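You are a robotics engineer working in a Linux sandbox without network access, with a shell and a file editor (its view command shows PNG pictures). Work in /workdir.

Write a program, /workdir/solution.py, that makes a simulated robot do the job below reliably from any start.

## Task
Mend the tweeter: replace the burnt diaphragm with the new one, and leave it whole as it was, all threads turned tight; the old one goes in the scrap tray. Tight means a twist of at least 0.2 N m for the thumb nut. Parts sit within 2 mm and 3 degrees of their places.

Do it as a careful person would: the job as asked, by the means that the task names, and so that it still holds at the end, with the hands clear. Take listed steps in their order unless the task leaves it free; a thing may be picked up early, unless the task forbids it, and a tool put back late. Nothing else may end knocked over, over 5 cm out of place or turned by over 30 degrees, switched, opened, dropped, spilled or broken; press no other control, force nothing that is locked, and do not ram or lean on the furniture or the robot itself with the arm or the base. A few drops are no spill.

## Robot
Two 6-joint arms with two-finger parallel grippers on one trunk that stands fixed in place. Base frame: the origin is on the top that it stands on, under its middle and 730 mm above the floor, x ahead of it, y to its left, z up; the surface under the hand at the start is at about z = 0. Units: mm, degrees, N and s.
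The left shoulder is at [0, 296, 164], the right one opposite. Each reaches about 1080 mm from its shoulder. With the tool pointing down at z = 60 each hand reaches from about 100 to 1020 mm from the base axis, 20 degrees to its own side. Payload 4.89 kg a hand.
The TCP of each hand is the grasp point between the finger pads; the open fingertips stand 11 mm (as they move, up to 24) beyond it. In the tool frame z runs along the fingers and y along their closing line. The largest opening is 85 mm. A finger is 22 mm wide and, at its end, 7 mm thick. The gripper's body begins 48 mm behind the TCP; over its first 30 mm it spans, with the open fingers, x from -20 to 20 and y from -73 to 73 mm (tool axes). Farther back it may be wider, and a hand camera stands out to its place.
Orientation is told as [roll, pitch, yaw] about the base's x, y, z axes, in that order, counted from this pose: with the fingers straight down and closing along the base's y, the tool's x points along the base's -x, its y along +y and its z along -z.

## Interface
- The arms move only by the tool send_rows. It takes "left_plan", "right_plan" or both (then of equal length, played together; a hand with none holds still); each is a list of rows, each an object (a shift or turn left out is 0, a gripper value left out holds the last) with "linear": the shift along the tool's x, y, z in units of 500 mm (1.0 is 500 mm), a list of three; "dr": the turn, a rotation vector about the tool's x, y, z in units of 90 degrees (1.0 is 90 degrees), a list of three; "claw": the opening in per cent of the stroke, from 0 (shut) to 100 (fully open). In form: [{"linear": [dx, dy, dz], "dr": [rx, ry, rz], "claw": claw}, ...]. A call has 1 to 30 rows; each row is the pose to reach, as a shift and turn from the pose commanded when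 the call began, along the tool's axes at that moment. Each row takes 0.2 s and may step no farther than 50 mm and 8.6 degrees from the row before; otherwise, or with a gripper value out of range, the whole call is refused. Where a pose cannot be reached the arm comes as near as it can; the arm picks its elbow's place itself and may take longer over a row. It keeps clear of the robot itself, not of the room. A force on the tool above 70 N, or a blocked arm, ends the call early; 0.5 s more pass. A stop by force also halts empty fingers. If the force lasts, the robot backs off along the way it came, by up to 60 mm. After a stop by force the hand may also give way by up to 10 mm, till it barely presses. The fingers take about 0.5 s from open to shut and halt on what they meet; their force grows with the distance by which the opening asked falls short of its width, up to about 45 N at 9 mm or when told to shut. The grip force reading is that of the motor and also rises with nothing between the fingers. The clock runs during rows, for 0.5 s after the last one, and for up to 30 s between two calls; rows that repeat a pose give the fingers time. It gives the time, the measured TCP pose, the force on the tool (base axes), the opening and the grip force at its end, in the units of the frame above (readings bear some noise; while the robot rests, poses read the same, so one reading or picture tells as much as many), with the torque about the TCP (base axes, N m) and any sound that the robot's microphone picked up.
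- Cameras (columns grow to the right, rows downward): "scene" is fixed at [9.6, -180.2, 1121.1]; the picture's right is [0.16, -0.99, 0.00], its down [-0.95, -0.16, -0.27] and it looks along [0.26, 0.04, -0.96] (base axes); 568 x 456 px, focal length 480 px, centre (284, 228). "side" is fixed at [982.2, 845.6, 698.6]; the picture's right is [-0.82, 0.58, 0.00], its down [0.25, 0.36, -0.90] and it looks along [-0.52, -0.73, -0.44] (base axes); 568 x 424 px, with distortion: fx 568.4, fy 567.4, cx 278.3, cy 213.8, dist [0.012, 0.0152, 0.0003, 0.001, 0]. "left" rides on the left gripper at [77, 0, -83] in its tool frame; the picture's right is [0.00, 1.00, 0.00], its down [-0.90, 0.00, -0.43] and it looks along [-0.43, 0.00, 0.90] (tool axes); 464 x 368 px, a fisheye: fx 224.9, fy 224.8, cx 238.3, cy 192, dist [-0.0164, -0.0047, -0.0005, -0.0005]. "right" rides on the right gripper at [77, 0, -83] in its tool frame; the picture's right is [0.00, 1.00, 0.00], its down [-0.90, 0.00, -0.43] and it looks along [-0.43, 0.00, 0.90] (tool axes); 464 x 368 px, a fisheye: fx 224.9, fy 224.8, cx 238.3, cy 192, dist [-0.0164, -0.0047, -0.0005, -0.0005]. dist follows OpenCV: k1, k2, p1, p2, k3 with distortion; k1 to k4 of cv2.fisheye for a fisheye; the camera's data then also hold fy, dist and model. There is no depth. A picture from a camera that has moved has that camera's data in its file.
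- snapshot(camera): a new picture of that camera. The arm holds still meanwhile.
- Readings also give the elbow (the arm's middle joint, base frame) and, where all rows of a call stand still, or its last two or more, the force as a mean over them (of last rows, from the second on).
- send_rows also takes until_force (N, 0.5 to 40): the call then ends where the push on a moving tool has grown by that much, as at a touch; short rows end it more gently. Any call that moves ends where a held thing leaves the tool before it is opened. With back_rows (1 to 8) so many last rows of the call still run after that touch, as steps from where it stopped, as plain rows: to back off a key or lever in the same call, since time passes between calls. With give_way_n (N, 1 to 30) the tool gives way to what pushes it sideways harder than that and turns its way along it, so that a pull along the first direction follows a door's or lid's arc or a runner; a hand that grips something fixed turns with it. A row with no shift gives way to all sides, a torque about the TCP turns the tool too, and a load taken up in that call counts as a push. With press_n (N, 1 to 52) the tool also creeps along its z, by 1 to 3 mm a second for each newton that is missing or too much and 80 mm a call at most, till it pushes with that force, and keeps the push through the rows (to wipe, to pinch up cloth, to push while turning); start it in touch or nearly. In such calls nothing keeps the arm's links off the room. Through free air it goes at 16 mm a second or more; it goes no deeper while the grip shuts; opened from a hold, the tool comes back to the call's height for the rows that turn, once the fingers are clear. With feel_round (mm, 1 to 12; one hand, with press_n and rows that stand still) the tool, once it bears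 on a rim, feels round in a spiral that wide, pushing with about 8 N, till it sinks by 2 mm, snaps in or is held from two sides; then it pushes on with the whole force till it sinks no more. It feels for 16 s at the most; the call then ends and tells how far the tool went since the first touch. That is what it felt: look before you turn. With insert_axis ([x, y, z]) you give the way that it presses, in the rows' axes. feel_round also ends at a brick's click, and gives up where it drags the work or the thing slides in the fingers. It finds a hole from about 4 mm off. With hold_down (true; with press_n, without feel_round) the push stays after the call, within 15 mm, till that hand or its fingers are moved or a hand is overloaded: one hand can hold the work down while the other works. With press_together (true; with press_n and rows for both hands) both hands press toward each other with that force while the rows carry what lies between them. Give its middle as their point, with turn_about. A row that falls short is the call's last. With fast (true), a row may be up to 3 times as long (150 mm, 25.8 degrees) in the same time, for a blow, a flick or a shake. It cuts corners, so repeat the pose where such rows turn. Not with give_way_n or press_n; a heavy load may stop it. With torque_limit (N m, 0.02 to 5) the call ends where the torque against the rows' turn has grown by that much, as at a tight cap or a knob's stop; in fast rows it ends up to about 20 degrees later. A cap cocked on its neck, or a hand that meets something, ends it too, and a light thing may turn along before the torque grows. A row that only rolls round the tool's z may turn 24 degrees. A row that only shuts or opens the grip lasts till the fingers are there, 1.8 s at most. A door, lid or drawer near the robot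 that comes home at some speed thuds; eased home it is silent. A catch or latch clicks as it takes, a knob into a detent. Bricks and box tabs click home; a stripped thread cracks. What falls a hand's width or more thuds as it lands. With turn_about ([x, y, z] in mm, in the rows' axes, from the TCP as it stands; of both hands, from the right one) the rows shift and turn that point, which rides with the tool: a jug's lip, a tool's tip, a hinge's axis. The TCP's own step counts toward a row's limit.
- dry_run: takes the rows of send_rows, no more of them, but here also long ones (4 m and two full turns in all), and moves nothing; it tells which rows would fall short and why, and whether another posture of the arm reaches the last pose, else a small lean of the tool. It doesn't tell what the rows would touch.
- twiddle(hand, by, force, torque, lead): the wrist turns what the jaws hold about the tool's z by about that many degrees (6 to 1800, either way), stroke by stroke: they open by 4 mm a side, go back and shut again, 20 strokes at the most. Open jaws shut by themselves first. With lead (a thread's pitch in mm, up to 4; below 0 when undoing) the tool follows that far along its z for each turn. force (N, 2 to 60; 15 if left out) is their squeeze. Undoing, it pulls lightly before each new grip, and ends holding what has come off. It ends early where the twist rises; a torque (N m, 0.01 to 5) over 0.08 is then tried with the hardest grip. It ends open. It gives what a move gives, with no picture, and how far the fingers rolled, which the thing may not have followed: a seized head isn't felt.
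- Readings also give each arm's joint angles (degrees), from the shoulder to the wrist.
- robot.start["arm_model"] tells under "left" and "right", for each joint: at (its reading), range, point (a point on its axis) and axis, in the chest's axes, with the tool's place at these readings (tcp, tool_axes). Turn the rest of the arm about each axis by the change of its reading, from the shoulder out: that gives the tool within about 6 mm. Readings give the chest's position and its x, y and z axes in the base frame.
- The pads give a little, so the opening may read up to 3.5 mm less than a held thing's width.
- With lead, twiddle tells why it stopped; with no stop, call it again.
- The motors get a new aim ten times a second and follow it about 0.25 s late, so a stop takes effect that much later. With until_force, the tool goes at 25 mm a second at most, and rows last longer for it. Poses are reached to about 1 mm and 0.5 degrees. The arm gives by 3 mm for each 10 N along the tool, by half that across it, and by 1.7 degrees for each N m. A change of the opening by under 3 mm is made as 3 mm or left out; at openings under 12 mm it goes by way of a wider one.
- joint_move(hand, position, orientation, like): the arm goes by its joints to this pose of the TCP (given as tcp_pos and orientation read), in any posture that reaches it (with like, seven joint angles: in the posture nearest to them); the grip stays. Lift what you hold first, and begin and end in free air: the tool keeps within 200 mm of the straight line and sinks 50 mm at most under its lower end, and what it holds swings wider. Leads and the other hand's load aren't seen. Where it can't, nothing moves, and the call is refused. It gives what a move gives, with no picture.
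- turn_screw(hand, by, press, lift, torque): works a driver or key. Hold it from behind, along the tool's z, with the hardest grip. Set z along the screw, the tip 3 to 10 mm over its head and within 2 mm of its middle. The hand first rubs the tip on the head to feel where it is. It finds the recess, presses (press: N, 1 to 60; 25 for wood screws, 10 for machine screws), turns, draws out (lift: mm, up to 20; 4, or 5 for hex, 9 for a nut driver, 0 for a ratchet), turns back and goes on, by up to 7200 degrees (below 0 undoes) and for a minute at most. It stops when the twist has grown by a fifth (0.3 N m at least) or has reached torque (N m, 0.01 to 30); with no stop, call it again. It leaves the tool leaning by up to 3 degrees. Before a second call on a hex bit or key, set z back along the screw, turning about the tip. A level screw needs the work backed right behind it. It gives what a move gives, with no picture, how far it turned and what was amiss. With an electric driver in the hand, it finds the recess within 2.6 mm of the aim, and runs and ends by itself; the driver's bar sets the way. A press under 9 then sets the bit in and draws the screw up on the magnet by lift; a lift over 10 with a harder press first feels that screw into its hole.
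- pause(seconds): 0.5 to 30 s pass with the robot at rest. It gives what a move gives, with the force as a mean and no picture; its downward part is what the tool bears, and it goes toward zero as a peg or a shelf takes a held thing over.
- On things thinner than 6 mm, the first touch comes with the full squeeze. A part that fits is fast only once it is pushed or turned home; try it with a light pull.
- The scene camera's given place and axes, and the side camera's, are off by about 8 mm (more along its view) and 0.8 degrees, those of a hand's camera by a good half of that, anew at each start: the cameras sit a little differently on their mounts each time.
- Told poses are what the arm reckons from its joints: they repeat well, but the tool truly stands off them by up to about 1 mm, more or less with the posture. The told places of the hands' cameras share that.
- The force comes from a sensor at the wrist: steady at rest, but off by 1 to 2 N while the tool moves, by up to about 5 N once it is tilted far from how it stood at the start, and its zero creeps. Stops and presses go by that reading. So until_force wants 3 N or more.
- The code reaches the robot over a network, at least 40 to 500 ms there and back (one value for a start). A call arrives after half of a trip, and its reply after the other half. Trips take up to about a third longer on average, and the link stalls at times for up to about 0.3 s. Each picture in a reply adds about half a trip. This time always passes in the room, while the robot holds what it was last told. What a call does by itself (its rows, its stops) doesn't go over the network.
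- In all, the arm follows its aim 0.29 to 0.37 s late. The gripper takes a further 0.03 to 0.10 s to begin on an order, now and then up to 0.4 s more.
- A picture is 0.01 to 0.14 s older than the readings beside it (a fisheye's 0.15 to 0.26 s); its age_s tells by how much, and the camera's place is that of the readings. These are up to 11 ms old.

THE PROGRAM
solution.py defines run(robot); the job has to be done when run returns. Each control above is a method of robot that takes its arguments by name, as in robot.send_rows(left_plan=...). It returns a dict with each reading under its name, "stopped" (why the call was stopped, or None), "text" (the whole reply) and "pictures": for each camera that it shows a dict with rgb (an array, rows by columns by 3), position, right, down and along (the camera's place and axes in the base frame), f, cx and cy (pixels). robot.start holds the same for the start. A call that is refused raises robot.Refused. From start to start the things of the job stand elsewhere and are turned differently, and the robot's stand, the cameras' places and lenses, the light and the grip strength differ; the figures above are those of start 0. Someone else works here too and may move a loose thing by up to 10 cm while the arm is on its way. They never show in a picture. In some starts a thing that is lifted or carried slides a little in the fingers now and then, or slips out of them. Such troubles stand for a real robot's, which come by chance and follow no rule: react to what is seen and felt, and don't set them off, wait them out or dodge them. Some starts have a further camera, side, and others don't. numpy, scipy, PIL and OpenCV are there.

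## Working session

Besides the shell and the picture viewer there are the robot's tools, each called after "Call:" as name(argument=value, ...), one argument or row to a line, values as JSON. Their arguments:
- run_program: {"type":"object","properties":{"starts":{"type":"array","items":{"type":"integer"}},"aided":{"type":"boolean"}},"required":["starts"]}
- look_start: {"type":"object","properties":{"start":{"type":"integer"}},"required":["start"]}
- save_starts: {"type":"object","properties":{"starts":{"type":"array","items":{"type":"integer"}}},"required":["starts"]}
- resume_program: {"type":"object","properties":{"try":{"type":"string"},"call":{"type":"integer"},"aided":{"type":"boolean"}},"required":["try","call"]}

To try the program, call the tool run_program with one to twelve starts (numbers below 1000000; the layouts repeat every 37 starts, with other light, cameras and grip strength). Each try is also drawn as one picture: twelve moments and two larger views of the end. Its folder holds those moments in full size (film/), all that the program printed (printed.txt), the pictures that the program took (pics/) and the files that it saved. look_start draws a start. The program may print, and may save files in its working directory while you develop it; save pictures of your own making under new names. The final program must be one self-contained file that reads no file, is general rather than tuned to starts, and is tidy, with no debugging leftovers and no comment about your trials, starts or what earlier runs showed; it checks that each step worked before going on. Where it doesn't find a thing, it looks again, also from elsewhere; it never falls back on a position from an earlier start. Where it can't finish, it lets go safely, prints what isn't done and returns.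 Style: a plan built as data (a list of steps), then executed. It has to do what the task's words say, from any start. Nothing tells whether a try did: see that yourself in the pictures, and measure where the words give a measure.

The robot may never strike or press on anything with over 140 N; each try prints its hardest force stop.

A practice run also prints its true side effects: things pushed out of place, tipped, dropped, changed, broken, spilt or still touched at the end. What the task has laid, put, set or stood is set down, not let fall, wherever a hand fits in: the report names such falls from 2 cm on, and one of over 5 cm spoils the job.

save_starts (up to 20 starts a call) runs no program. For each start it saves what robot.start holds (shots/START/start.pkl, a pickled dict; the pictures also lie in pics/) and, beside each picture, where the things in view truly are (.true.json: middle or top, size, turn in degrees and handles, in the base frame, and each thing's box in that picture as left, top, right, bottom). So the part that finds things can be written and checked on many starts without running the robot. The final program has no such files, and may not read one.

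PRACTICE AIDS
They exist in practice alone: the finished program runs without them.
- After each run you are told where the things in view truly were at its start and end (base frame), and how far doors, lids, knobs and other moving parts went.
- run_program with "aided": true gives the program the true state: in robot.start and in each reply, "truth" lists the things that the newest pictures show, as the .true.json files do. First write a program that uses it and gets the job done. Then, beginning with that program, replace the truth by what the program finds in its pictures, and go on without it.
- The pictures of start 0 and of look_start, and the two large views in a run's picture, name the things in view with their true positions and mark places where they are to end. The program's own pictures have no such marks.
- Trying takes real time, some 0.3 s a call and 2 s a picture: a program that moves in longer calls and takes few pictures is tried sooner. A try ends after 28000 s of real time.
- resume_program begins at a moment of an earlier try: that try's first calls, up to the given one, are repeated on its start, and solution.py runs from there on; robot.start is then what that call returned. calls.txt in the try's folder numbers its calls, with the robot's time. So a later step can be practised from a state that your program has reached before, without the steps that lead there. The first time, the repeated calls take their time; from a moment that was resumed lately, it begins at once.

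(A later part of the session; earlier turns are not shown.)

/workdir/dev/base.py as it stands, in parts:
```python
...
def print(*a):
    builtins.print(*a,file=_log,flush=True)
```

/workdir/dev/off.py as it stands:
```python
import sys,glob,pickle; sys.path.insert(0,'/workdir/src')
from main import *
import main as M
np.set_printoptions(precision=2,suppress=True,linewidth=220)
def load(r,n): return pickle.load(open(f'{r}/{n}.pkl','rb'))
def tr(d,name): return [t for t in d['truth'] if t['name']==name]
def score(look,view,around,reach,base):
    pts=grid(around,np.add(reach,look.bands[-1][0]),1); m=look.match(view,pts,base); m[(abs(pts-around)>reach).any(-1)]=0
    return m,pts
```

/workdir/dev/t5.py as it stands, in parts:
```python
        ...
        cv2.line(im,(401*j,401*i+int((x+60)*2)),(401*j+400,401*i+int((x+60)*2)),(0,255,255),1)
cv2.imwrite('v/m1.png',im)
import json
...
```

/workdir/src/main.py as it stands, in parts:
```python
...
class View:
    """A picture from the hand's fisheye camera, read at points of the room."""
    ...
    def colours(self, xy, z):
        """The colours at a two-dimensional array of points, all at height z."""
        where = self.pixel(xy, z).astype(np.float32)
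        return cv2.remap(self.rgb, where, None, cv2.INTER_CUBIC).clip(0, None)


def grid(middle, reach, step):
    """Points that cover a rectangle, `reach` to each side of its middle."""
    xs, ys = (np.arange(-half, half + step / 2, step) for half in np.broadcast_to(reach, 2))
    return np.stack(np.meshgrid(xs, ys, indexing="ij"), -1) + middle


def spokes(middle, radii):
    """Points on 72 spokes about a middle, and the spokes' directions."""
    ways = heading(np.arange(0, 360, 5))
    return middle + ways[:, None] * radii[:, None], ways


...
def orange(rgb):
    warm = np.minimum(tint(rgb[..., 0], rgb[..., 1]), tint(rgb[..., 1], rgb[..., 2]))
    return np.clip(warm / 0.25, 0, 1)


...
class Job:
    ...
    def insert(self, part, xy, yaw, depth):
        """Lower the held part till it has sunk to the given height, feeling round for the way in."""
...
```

```bash
cd /workdir; grep -n "=====\|nut_dir\|TROUB\|FAILED\|!" runs/016_start1006/log.txt | cut -c1-200 | head -40;  grep -n "=====\|nut_dir\|TROUB\|FAILED\|!" runs/016_start1016/log.txt | cut -c1-200 | head -30; grep -h "find orange" runs/016_start*/log.txt | cut -c1-120 | awk 'NR%20==1'
```

```text
1:   0    0.0     0  ===== swing_left_arm_aside middle None studs None
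2:   3   10.6    13  ===== survey middle None studs None
16:  14   26.6    49  ===== calibrate middle None studs None
39:  44   59.8   115    nut_direction 61.61
41:  46   63.1   121  ===== remove nut 1 middle [ 166.95 -193.1 ] studs 61.60714684012076
47:  48   64.9   125        nut_direction 61.89
96: 102  182.1   449        ! stopped in row 9 (right hand): the force on the tool changed by as much as was asked; the commanded pose now lies on the row's line, as far along as the tool got
102: 107  188.3   460  ===== remove nut 2 middle [ 167.04 -192.93] studs 61.60714684012076
108: 109  190.7   466        nut_direction 62.01
156: 161  302.0   744        ! heard: thud | stopped in row 4 (right hand): the held thing left the tool; the commanded pose is now the measured one
157: 161  302.0   744      TROUBLE in set_down a move was stopped: stopped in row 4 (right hand): the held thing left the tool; the commanded pose is now the measured one P[196.3, -51.9, 104.6] O[0.3,
158: 161  302.0   744    TROUBLE in park a move was stopped: stopped in row 4 (right hand): the held thing left the tool; the commanded pose is now the measured one P[196.3, -51.9, 104.6] O[0.3, -0.2,
159: 161  302.0   744  FAILED a move was stopped: stopped in row 4 (right hand): the held thing left the tool; the commanded pose is now the measured one
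160: 161  302.0   744  ===== let_go middle [ 167.17 -192.81] studs 61.60714684012076
163: 163  305.8   749  ===== remove nut 2 middle [ 167.17 -192.81] studs 61.60714684012076
178: 180  331.2   788  FAILED the fingers don't have the nut 2
179: 180  331.2   788  ===== let_go middle [ 167.17 -192.81] studs 61.60714684012076
182: 182  336.2   794  ===== remove nut 2 middle [ 167.17 -192.81] studs 61.60714684012076
193: 192  350.4   818  FAILED the fingers don't have the nut 2
194: 192  350.4   818  ===== let_go middle [ 167.17 -192.81] studs 61.60714684012076
197: 194  355.4   826  ===== remove nut 2 middle [ 167.17 -192.81] studs 61.60714684012076
208: 205  371.3   847  FAILED the fingers don't have the nut 2
209: 205  371.3   847  ===== let_go middle [ 167.17 -192.81] studs 61.60714684012076
1:   0    0.0     0  ===== swing_left_arm_aside middle None studs None
2:   3    9.2    11  ===== survey middle None studs None
14:  12   20.8    38  ===== calibrate middle None studs None
37:  41   46.9    93    nut_direction 100.65
39:  43   49.9    99  ===== remove nut 1 middle [396.18 -36.28] studs 100.65180583918116
45:  45   51.3   103        nut_direction 100.62
94:  99  163.7   395        ! stopped in row 9 (right hand): the force on the tool changed by as much as was asked; the commanded pose now lies on the row's line, as far along as the tool got
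100: 104  169.8   407  ===== remove nut 2 middle [396.31 -36.02] studs 100.65180583918116
106: 106  171.8   411        nut_direction 101.44
155: 157  280.7   683        ! stopped in row 10 (right hand): the force on the tool changed by as much as was asked; the commanded pose now lies on the row's line, as far along as the tool got
161: 162  286.7   693  ===== remove nut 3 middle [396.34 -35.76] studs 100.65180583918116
167: 164  288.7   697        nut_direction 100.01
215: 215  392.3   932        ! heard: thud | stopped in row 4 (right hand): the held thing left the tool; the commanded pose is now the measured one
216: 215  392.3   932      TROUBLE in set_down a move was stopped: stopped in row 4 (right hand): the held thing left the tool; the commanded pose is now the measured one P[255.6, -4.2, 169.8] O[0.1, 
217: 215  392.3   932    TROUBLE in park a move was stopped: stopped in row 4 (right hand): the held thing left the tool; the commanded pose is now the measured one P[255.6, -4.2, 169.8] O[0.1, -0.1, 
218: 215  392.3   932  FAILED a move was stopped: stopped in row 4 (right hand): the held thing left the tool; the commanded pose is now the measured one
219: 215  392.3   932  ===== let_go middle [395.99 -35.7 ] studs 100.65180583918116
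222: 216  393.5   933  ===== remove nut 3 middle [395.99 -35.7 ] studs 100.65180583918116
237: 232  416.0   970  FAILED the fingers don't have the nut 3
238: 232  416.0   970  ===== let_go middle [395.99 -35.7 ] studs 100.65180583918116
241: 234  420.9   977  ===== remove nut 3 middle [395.99 -35.7 ] studs 100.65180583918116
258: 251  442.1  1011  FAILED the fingers don't have the nut 3
259: 251  442.1  1011  ===== let_go middle [395.99 -35.7 ] studs 100.65180583918116
262: 253  446.9  1018  ===== remove nut 3 middle [395.99 -35.7 ] studs 100.65180583918116
273: 262  458.6  1037  FAILED the fingers don't have the nut 3
274: 262  458.6  1037  ===== let_go middle [395.99 -35.7 ] studs 100.65180583918116
 274  443.3  1103        find orange 22.5 base 60 score 0.21 None None
 299  485.5  1212        find orange 22.5 base 60 score 0.10 None None
 250  424.7  1015        find orange 22.5 base 60 score 0.12 None None
 295  481.4  1193        find orange 22.5 base 60 score 0.49 None None
 464  723.9  1605        find orange 22.5 base 60 score 0.82 [ 194.77 -231.72] [-0.29 -0.38]
 295  486.1  1150        find orange 22.5 base 60 score 0.37 None None
 289  474.7  1153        find orange 22.5 base 60 score 0.30 None None
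 293  507.8  1168        find orange 22.5 base 60 score 0.34 None None
 315  509.9  1208        find orange 22.5 base 60 score 0.32 None None
 289  460.6  1113        find orange 22.5 base 60 score 0.38 None None
 294  480.3  1160        find orange 22.5 base 60 score 0.37 None None
```

```bash
cd /workdir; sed -n 146,166p runs/016_start1006/log.txt | cut -c1-260; echo; sed -n 206,226p runs/016_start1016/log.txt | cut -c1-260; echo; grep -h "!" runs/016_start*/log.txt | grep -v "changed by as much" | cut -c1-200; grep -n "lifted\|lift(\|free_spot\|set_down" -A1 runs/016_start1022/log.txt | tail -22 | cut -c1-250
```

```text
 151  285.0   698    roll(170.00, 129.50) -> False P[120.9, -194.1, 129.2] O[0.0, 0.0, 170.0] F[-0.9, 0.9, 0.5] T[-0.07, -0.01, 0.0] w25.5 gf36
 152  286.1   702    roll(170.00, 131.40) -> False P[121.0, -194.2, 131.8] O[0.0, 0.1, 169.8] F[0.2, 0.3, -0.7] T[-0.02, 0.01, -0.03] w25.5 gf36
 153  287.4   706    rest() -> None P[120.9, -194.2, 131.8] O[0.0, 0.0, 169.8] F[0.13, 0.28, -0.98] T[-0.03, 0.03, -0.03] w25.5 gf36
 153  287.4   706    on_thread(0.10) -> False P[120.9, -194.2, 131.8] O[0.0, 0.0, 169.8] F[0.13, 0.28, -0.98] T[-0.03, 0.03, -0.03] w25.5 gf36
 155  291.3   716  lift(nut 2) -> None P[120.8, -194.1, 170.4] O[0.0, 0.0, 169.8] F[0.0, -0.2, -1.4] T[0.05, 0.0, -0.03] w25.5 gf36
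 156  291.3   717      truth magne[167,-193,45]/-148/0 diaph[395,163,15]/-91/0 cover[167,-193,73]/-148/0 nut[191,-232,96]/-148/0 nut[257,-80,17]/-45/0 nut[121,-194,144]/133/2 stick[-35,110,28]/163/0
 156  291.3   717  park(nut 2)
 156  291.3   717    free_spot(nut 2) -> [196. -52.] P[120.8, -194.1, 170.4] O[0.0, 0.0, 169.8] F[0.0, -0.2, -1.4] T[0.05, 0.0, -0.03] w25.5 gf36
 159  298.4   737      truth magne[167,-193,45]/-148/0 diaph[395,163,15]/-91/0 cover[167,-193,73]/-148/0 nut[191,-232,96]/-148/0 nut[257,-80,17]/-45/0 nut[271,-52,140]/-34/2 stick[-35,110,28]/163/0 key[65,290,3]/-86/0
 159  298.4   737    set_down(nut 2, [196. -52.], 0)
 161  302.0   744        ! heard: thud | stopped in row 4 (right hand): the held thing left the tool; the commanded pose is now the measured one
 161  302.0   744      TROUBLE in set_down a move was stopped: stopped in row 4 (right hand): the held thing left the tool; the commanded pose is now the measured one P[196.3, -51.9, 104.6] O[0.3, -0.2, 0.1] F[-0.1, 0.2, 0.0] T[-0.02, -0.01, -0.01] w16.5 gf0
 161  302.0   744    TROUBLE in park a move was stopped: stopped in row 4 (right hand): the held thing left the tool; the commanded pose is now the measured one P[196.3, -51.9, 104.6] O[0.3, -0.2, 0.1] F[-0.1, 0.2, 0.0] T[-0.02, -0.01, -0.01] w16.5 gf0
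 161  302.0   744  FAILED a move was stopped: stopped in row 4 (right hand): the held thing left the tool; the commanded pose is now the measured one
 161  302.0   744  ===== let_go middle [ 167.17 -192.81] studs 61.60714684012076
 161  302.0   744  let_go()
 162  303.3   745    grip(28.50) -> None P[196.5, -51.7, 104.5] O[0.3, -0.2, 0.1] F[-0.08, 0.45, -0.07] T[-0.04, 0.0, -0.01] w28.4 gf0
 163  305.8   749  ===== remove nut 2 middle [ 167.17 -192.81] studs 61.60714684012076
 163  305.8   749  locate(nut 2)
 165  307.7   752      truth magne[167,-193,45]/-148/0 diaph[395,163,15]/-91/0 cover[167,-193,73]/-148/0 nut[191,-232,96]/-148/0 nut[257,-80,17]/-45/0 nut[120,-76,17]/-42/180 stick[-35,110,28]/163/0
 165  307.7   752      find not_mat 12.5 base 0.0 score 0.35 None None

 207  379.0   898    roll(174.50, 131.70) -> False P[439.4, -51.0, 131.2] O[-0.1, -0.2, 174.5] F[0.3, 0.1, 0.0] T[-0.02, 0.04, -0.01] w25.5 gf38
 208  380.1   901    rest() -> None P[439.4, -51.0, 131.3] O[-0.1, -0.2, 174.5] F[0.26, -0.16, -0.12] T[0.05, 0.04, -0.01] w25.5 gf38
 208  380.1   901    on_thread(0.92) -> False P[439.4, -51.0, 131.3] O[-0.1, -0.2, 174.5] F[0.26, -0.16, -0.12] T[0.05, 0.04, -0.01] w25.5 gf38
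 210  383.7   909  lift(nut 3) -> None P[439.2, -51.2, 169.9] O[0.4, -0.1, 174.5] F[0.7, -0.1, -0.5] T[0.03, 0.1, -0.01] w25.5 gf38
 211  383.7   911      truth magne[397,-36,45]/-109/0 diaph[398,162,15]/-87/0 cover[397,-36,73]/-109/0 nut[440,-51,143]/168/0 nut[325,-161,17]/-5/0 nut[270,-100,17]/-6/0
 211  383.7   911  park(nut 3)
 211  383.7   911    free_spot(nut 3) -> [256.  -4.] P[439.2, -51.2, 169.9] O[0.4, -0.1, 174.5] F[0.7, -0.1, -0.5] T[0.03, 0.1, -0.01] w25.5 gf38
 214  390.3   928      truth magne[397,-36,45]/-109/0 diaph[398,162,15]/-87/0 cover[397,-36,73]/-109/0 nut[341,-7,143]/-6/0 nut[325,-161,17]/-5/0 nut[270,-100,17]/-6/0 stick[-35,110,28]/163/0 key[65,290,3]/-86/0
 214  390.3   928    set_down(nut 3, [256.  -4.], 0)
 215  392.3   932        ! heard: thud | stopped in row 4 (right hand): the held thing left the tool; the commanded pose is now the measured one
 215  392.3   932      TROUBLE in set_down a move was stopped: stopped in row 4 (right hand): the held thing left the tool; the commanded pose is now the measured one P[255.6, -4.2, 169.8] O[0.1, -0.1, -0.3] F[-0.2, -0.1, 1.5] T[0.04, -0.03, 0.01] w15.6 gf0
 215  392.3   932    TROUBLE in park a move was stopped: stopped in row 4 (right hand): the held thing left the tool; the commanded pose is now the measured one P[255.6, -4.2, 169.8] O[0.1, -0.1, -0.3] F[-0.2, -0.1, 1.5] T[0.04, -0.03, 0.01] w15.6 gf0
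 215  392.3   932  FAILED a move was stopped: stopped in row 4 (right hand): the held thing left the tool; the commanded pose is now the measured one
 215  392.3   932  ===== let_go middle [395.99 -35.7 ] studs 100.65180583918116
 215  392.3   932  let_go()
 216  393.5   933    grip(27.60) -> None P[255.7, -4.2, 169.7] O[0.1, -0.1, -0.3] F[-0.14, -0.02, 1.27] T[0.0, -0.02, 0.01] w27.5 gf0
 216  393.5   933  ===== remove nut 3 middle [395.99 -35.7 ] studs 100.65180583918116
 216  393.5   933  locate(nut 3)
 218  395.9   938      truth magne[397,-36,45]/-109/0 diaph[398,162,15]/-87/0 cover[397,-36,73]/-109/0 nut[254,-4,17]/-11/0 nut[325,-161,17]/-5/0 nut[270,-100,17]/-6/0
 218  395.9   938      find not_mat 12.5 base 0.0 score 0.35 None None
 220  398.7   943      truth magne[397,-36,45]/-109/0 diaph[398,162,15]/-87/0 cover[397,-36,73]/-109/0 nut[254,-4,17]/-11/0 nut[325,-161,17]/-5/0 nut[270,-100,17]/-6/0

 161  302.0   744        ! heard: thud | stopped in row 4 (right hand): the held thing left the tool; the commanded pose is now the measured one
 215  392.3   932        ! heard: thud | stopped in row 4 (right hand): the held thing left the tool; the commanded pose is now the measured one
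 635 1006.3  2179      ! stopped in row 3 (right hand): the torque grew by the amount asked; the commanded pose is now the measured one
 752 1197.1  2613      ! stopped in row 3 (right hand): the torque grew by the amount asked; the commanded pose is now the measured one
 859 1365.0  3022      ! stopped in row 4 (right hand): the torque grew by the amount asked; the commanded pose is now the measured one
151- 152  256.5   644      truth magne[294,-124,45]/-97/0 diaph[402,199,15]/-79/0 cover[294,-124,73]/-97/0 nut[339,-129,96]/-97/0 nut[340,12,17]/6/0 nut[266,-161,143]/178/0 stick[-35,110,28]/163/0
--
153: 152  256.5   644    free_spot(nut 2) -> [248.  12.] P[266.2, -160.8, 170.1] O[0.0, -0.2, 172.0] F[0.4, -0.3, -1.2] T[0.03, 0.04, 0.0] w25.7 gf34
154- 155  262.9   663      truth magne[294,-124,45]/-97/0 diaph[402,199,15]/-79/0 cover[294,-124,73]/-97/0 nut[339,-129,96]/-97/0 nut[340,12,17]/6/0 nut[331,16,143]/6/0 stick[-35,110,28]/163/0 key[65,290,3]/-86/0
155: 155  262.9   663    set_down(nut 2, [248.  12.], 0)
156- 158  269.2   678      lower(49, 3, 4) -> False P[247.7, 12.5, 49.1] O[-0.2, 0.1, -0.4] F[0.1, -0.3, -0.7] T[0.04, 0.01, 0.0] w25.7 gf35
--
211: 212  373.6   922  lift(nut 3) -> None P[339.6, -129.9, 170.0] O[-0.4, 0.0, 171.5] F[-0.1, 0.1, -1.1] T[-0.02, -0.03, 0.01] w25.7 gf42
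212- 213  373.6   923      truth magne[294,-124,45]/-98/0 diaph[402,199,15]/-79/0 cover[294,-124,73]/-98/0 nut[340,-130,143]/179/0 nut[340,12,17]/6/0 nut[248,13,17]/6/0
--
214: 213  373.6   923    free_spot(nut 3) -> [ 152. -144.] P[339.6, -129.9, 170.0] O[-0.4, 0.0, 171.5] F[-0.1, 0.1, -1.1] T[-0.02, -0.03, 0.01] w25.7 gf42
215- 216  380.0   937      truth magne[294,-124,45]/-98/0 diaph[402,199,15]/-79/0 cover[294,-124,73]/-98/0 nut[234,-140,143]/8/0 nut[340,12,17]/6/0 nut[248,13,17]/6/0 stick[-35,110,28]/163/0
216: 216  380.0   937    set_down(nut 3, [ 152. -144.], 0)
217- 219  386.3   951      lower(49, 3, 4) -> False P[151.7, -143.3, 49.6] O[-0.1, -0.1, -0.4] F[0.0, 0.0, -0.5] T[-0.02, -0.03, 0.03] w25.7 gf42
--
239: 242  415.7  1004  lift(cover) -> None P[294.4, -124.6, 170.3] O[0.1, 0.0, -7.2] F[0.2, -0.2, -2.2] T[0.0, 0.03, 0.0] w46.1 gf38
240- 243  415.7  1006      truth magne[294,-124,45]/-98/0 diaph[402,199,15]/-79/0 cover[294,-125,138]/-98/0 nut[152,-143,17]/8/0 nut[340,12,17]/6/0 nut[248,13,17]/6/0 stick[-35,110,28]/163/0
--
242: 243  415.7  1006    free_spot(cover) -> [420. -28.] P[294.4, -124.6, 170.3] O[0.1, 0.0, -7.2] F[0.2, -0.2, -2.2] T[0.0, 0.03, 0.0] w46.1 gf38
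243- 245  418.1  1013      truth magne[294,-124,45]/-98/0 diaph[402,199,15]/-79/0 ring[294,-124,67]/-98/0 cover[537,-24,137]/-91/0 nut[152,-143,17]/8/0 nut[340,12,17]/6/0 nut[248,13,17]/6/0 burnt[294,-124,59]/-98/0
244: 245  418.1  1013    set_down(cover, [420. -28.], 0)
245- 248  424.4  1027      lower(62.40, 3, 4) -> False P[419.3, -27.4, 62.4] O[-0.2, 0.0, 0.4] F[-0.5, 0.4, -2.1] T[-0.05, -0.1, 0.04] w46.1 gf37
```

```bash
cd /workdir; cat >> dev/off.py <<'E'
def meta(r):
    ms=pickle.load(open(r+'/meta.pk','rb'))
    for m in ms: m['run']=r
    return ms
def rgb(m): return cv2.imread('%s/pics/%03d_right.png'%(m['run'],m['call']+1))[:,:,::-1]
def view(m,mount=None): return View(dict(m['pic'],rgb=rgb(m)),m['mount'] if mount is None else mount,m['gains'])
def mont(ims,cols,out='v/m1.png',labels=None,scale=1):
    o=[]
    for i,im in enumerate(ims):
        im=np.clip(im,0,255).astype(np.uint8)
        if im.ndim==2: im=np.dstack([im]*3)
        im=np.ascontiguousarray(im[:,:,::-1])
        if scale!=1: im=cv2.resize(im,None,fx=scale,fy=scale,interpolation=cv2.INTER_CUBIC)
        if labels: cv2.putText(im,str(labels[i]),(3,13),0,0.42,(0,255,255),1)
        o.append(im)
    H=max(i.shape[0] for i in o);W=max(i.shape[1] for i in o)
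    o=[cv2.copyMakeBorder(i,0,H-i.shape[0],0,W-i.shape[1],0) for i in o]
    while len(o)%cols: o.append(np.zeros_like(o[0]))
    cv2.imwrite(out,np.vstack([np.hstack(o[i:i+cols]) for i in range(0,len(o),cols)]))
def gam(im,g=0.6): return 255*(np.clip(im,0,255)/255)**g
E
cat > dev/t8.py <<'E'
import sys; sys.path.insert(0,'dev')
from off import *
ims=[];L=[]
for r in sorted(glob.glob('runs/016_*')):
    ms=[m for m in meta(r) if m['step']=='remove ring']
    if not ms: continue
    m=ms[0]; v=view(m); c=v.colours(grid(m['middle'],70,0.5),74)
    ims+=[c,255*orange(c)]; L+=[r[9:]+' %.2f'%m['finds'][0][4],'']
    p,_=spokes(m['middle'],np.array([26.2,15,40])); print(r,np.median(v.colours(p,74),0).ravel(),m['gains'])
mont(ims,6,labels=L)
E
python3 dev/t8.py
```

```text
[ WARN:0@0.309] global loadsave.cpp:275 findDecoder imread_('runs/016_start1003/pics/275_right.png'): can't open/read file: check file path/integrity
Traceback (most recent call last):
  File "/workdir/dev/t8.py", line 7, in <module>
    m=ms[0]; v=view(m); c=v.colours(grid(m['middle'],70,0.5),74)
               ~~~~^^^
  File "/workdir/dev/off.py", line 15, in view
    def view(m,mount=None): return View(dict(m['pic'],rgb=rgb(m)),m['mount'] if mount is None else mount,m['gains'])
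                                                          ~~~^^^
  File "/workdir/dev/off.py", line 14, in rgb
    def rgb(m): return cv2.imread('%s/pics/%03d_right.png'%(m['run'],m['call']+1))[:,:,::-1]
                       ~~~~~~~~~~~~~~~~~~~~~~~~~~~~~~~~~~~~~~~~~~~~~~~~~~~~~~~~~~~^^^^^^^^^^
TypeError: 'NoneType' object is not subscriptable
```

View /workdir/v/m1.png

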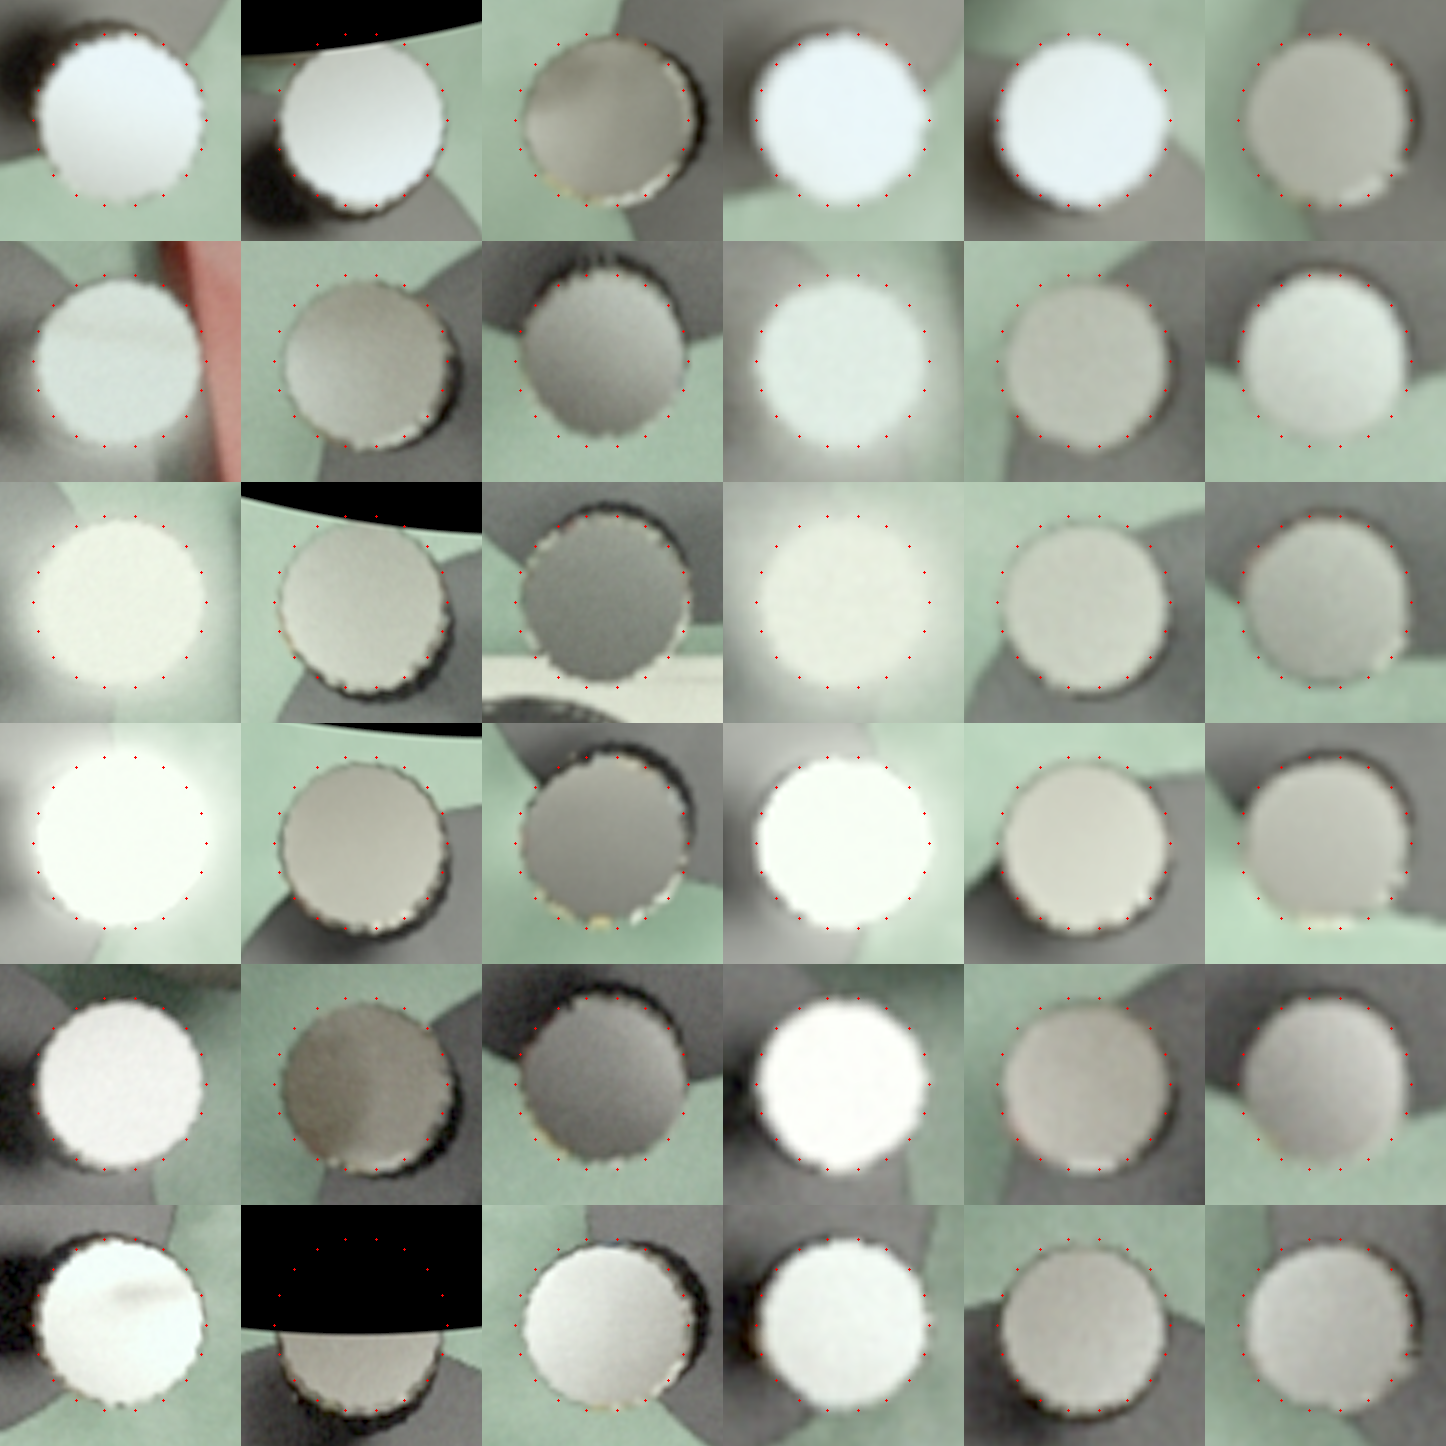

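```bash
cd /workdir; ls runs/016_start1003/pics/*.png | wc -l; ls runs/016_start1003/pics/*.png | sed 's/.*\///' | tr '\n' ' '; python3 -c "
import pickle
ms=pickle.load(open('runs/016_start1003/meta.pk','rb')); print(len(ms),[m['call'] for m in ms])"; ls runs/016_start1018/pics/*.png | wc -l;  python3 -c "
import pickle
ms=pickle.load(open('runs/016_start1018/meta.pk','rb')); print(len(ms))"
```

```text
57
000_left.png 000_right.png 000_scene.png 000_side.png 007_right.png 009_right.png 011_right.png 014_right.png 016_right.png 019_right.png 022_right.png 026_right.png 029_right.png 033_right.png 036_right.png 041_right.png 044_right.png 048_right.png 050_right.png 052_right.png 135_right.png 138_right.png 149_right.png 151_right.png 205_right.png 209_right.png 219_right.png 221_right.png 273_right.png 276_right.png 286_right.png 288_right.png 295_right.png 298_right.png 301_right.png 303_right.png 313_right.png 315_right.png 317_right.png 319_right.png 321_right.png 324_right.png 327_right.png 329_right.png 331_right.png 333_right.png 335_right.png 338_right.png 340_right.png 343_right.png 345_right.png 347_right.png 350_right.png 352_right.png 354_right.png 356_right.png 358_right.png 53 [5, 7, 9, 11, 13, 16, 19, 22, 25, 28, 31, 35, 38, 41, 43, 45, 112, 115, 124, 126, 173, 176, 185, 187, 234, 237, 246, 248, 255, 258, 261, 263, 272, 274, 276, 278, 280, 282, 285, 287, 289, 291, 293, 296, 298, 300, 302, 304, 307, 309, 311, 313, 315]
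108
104
```

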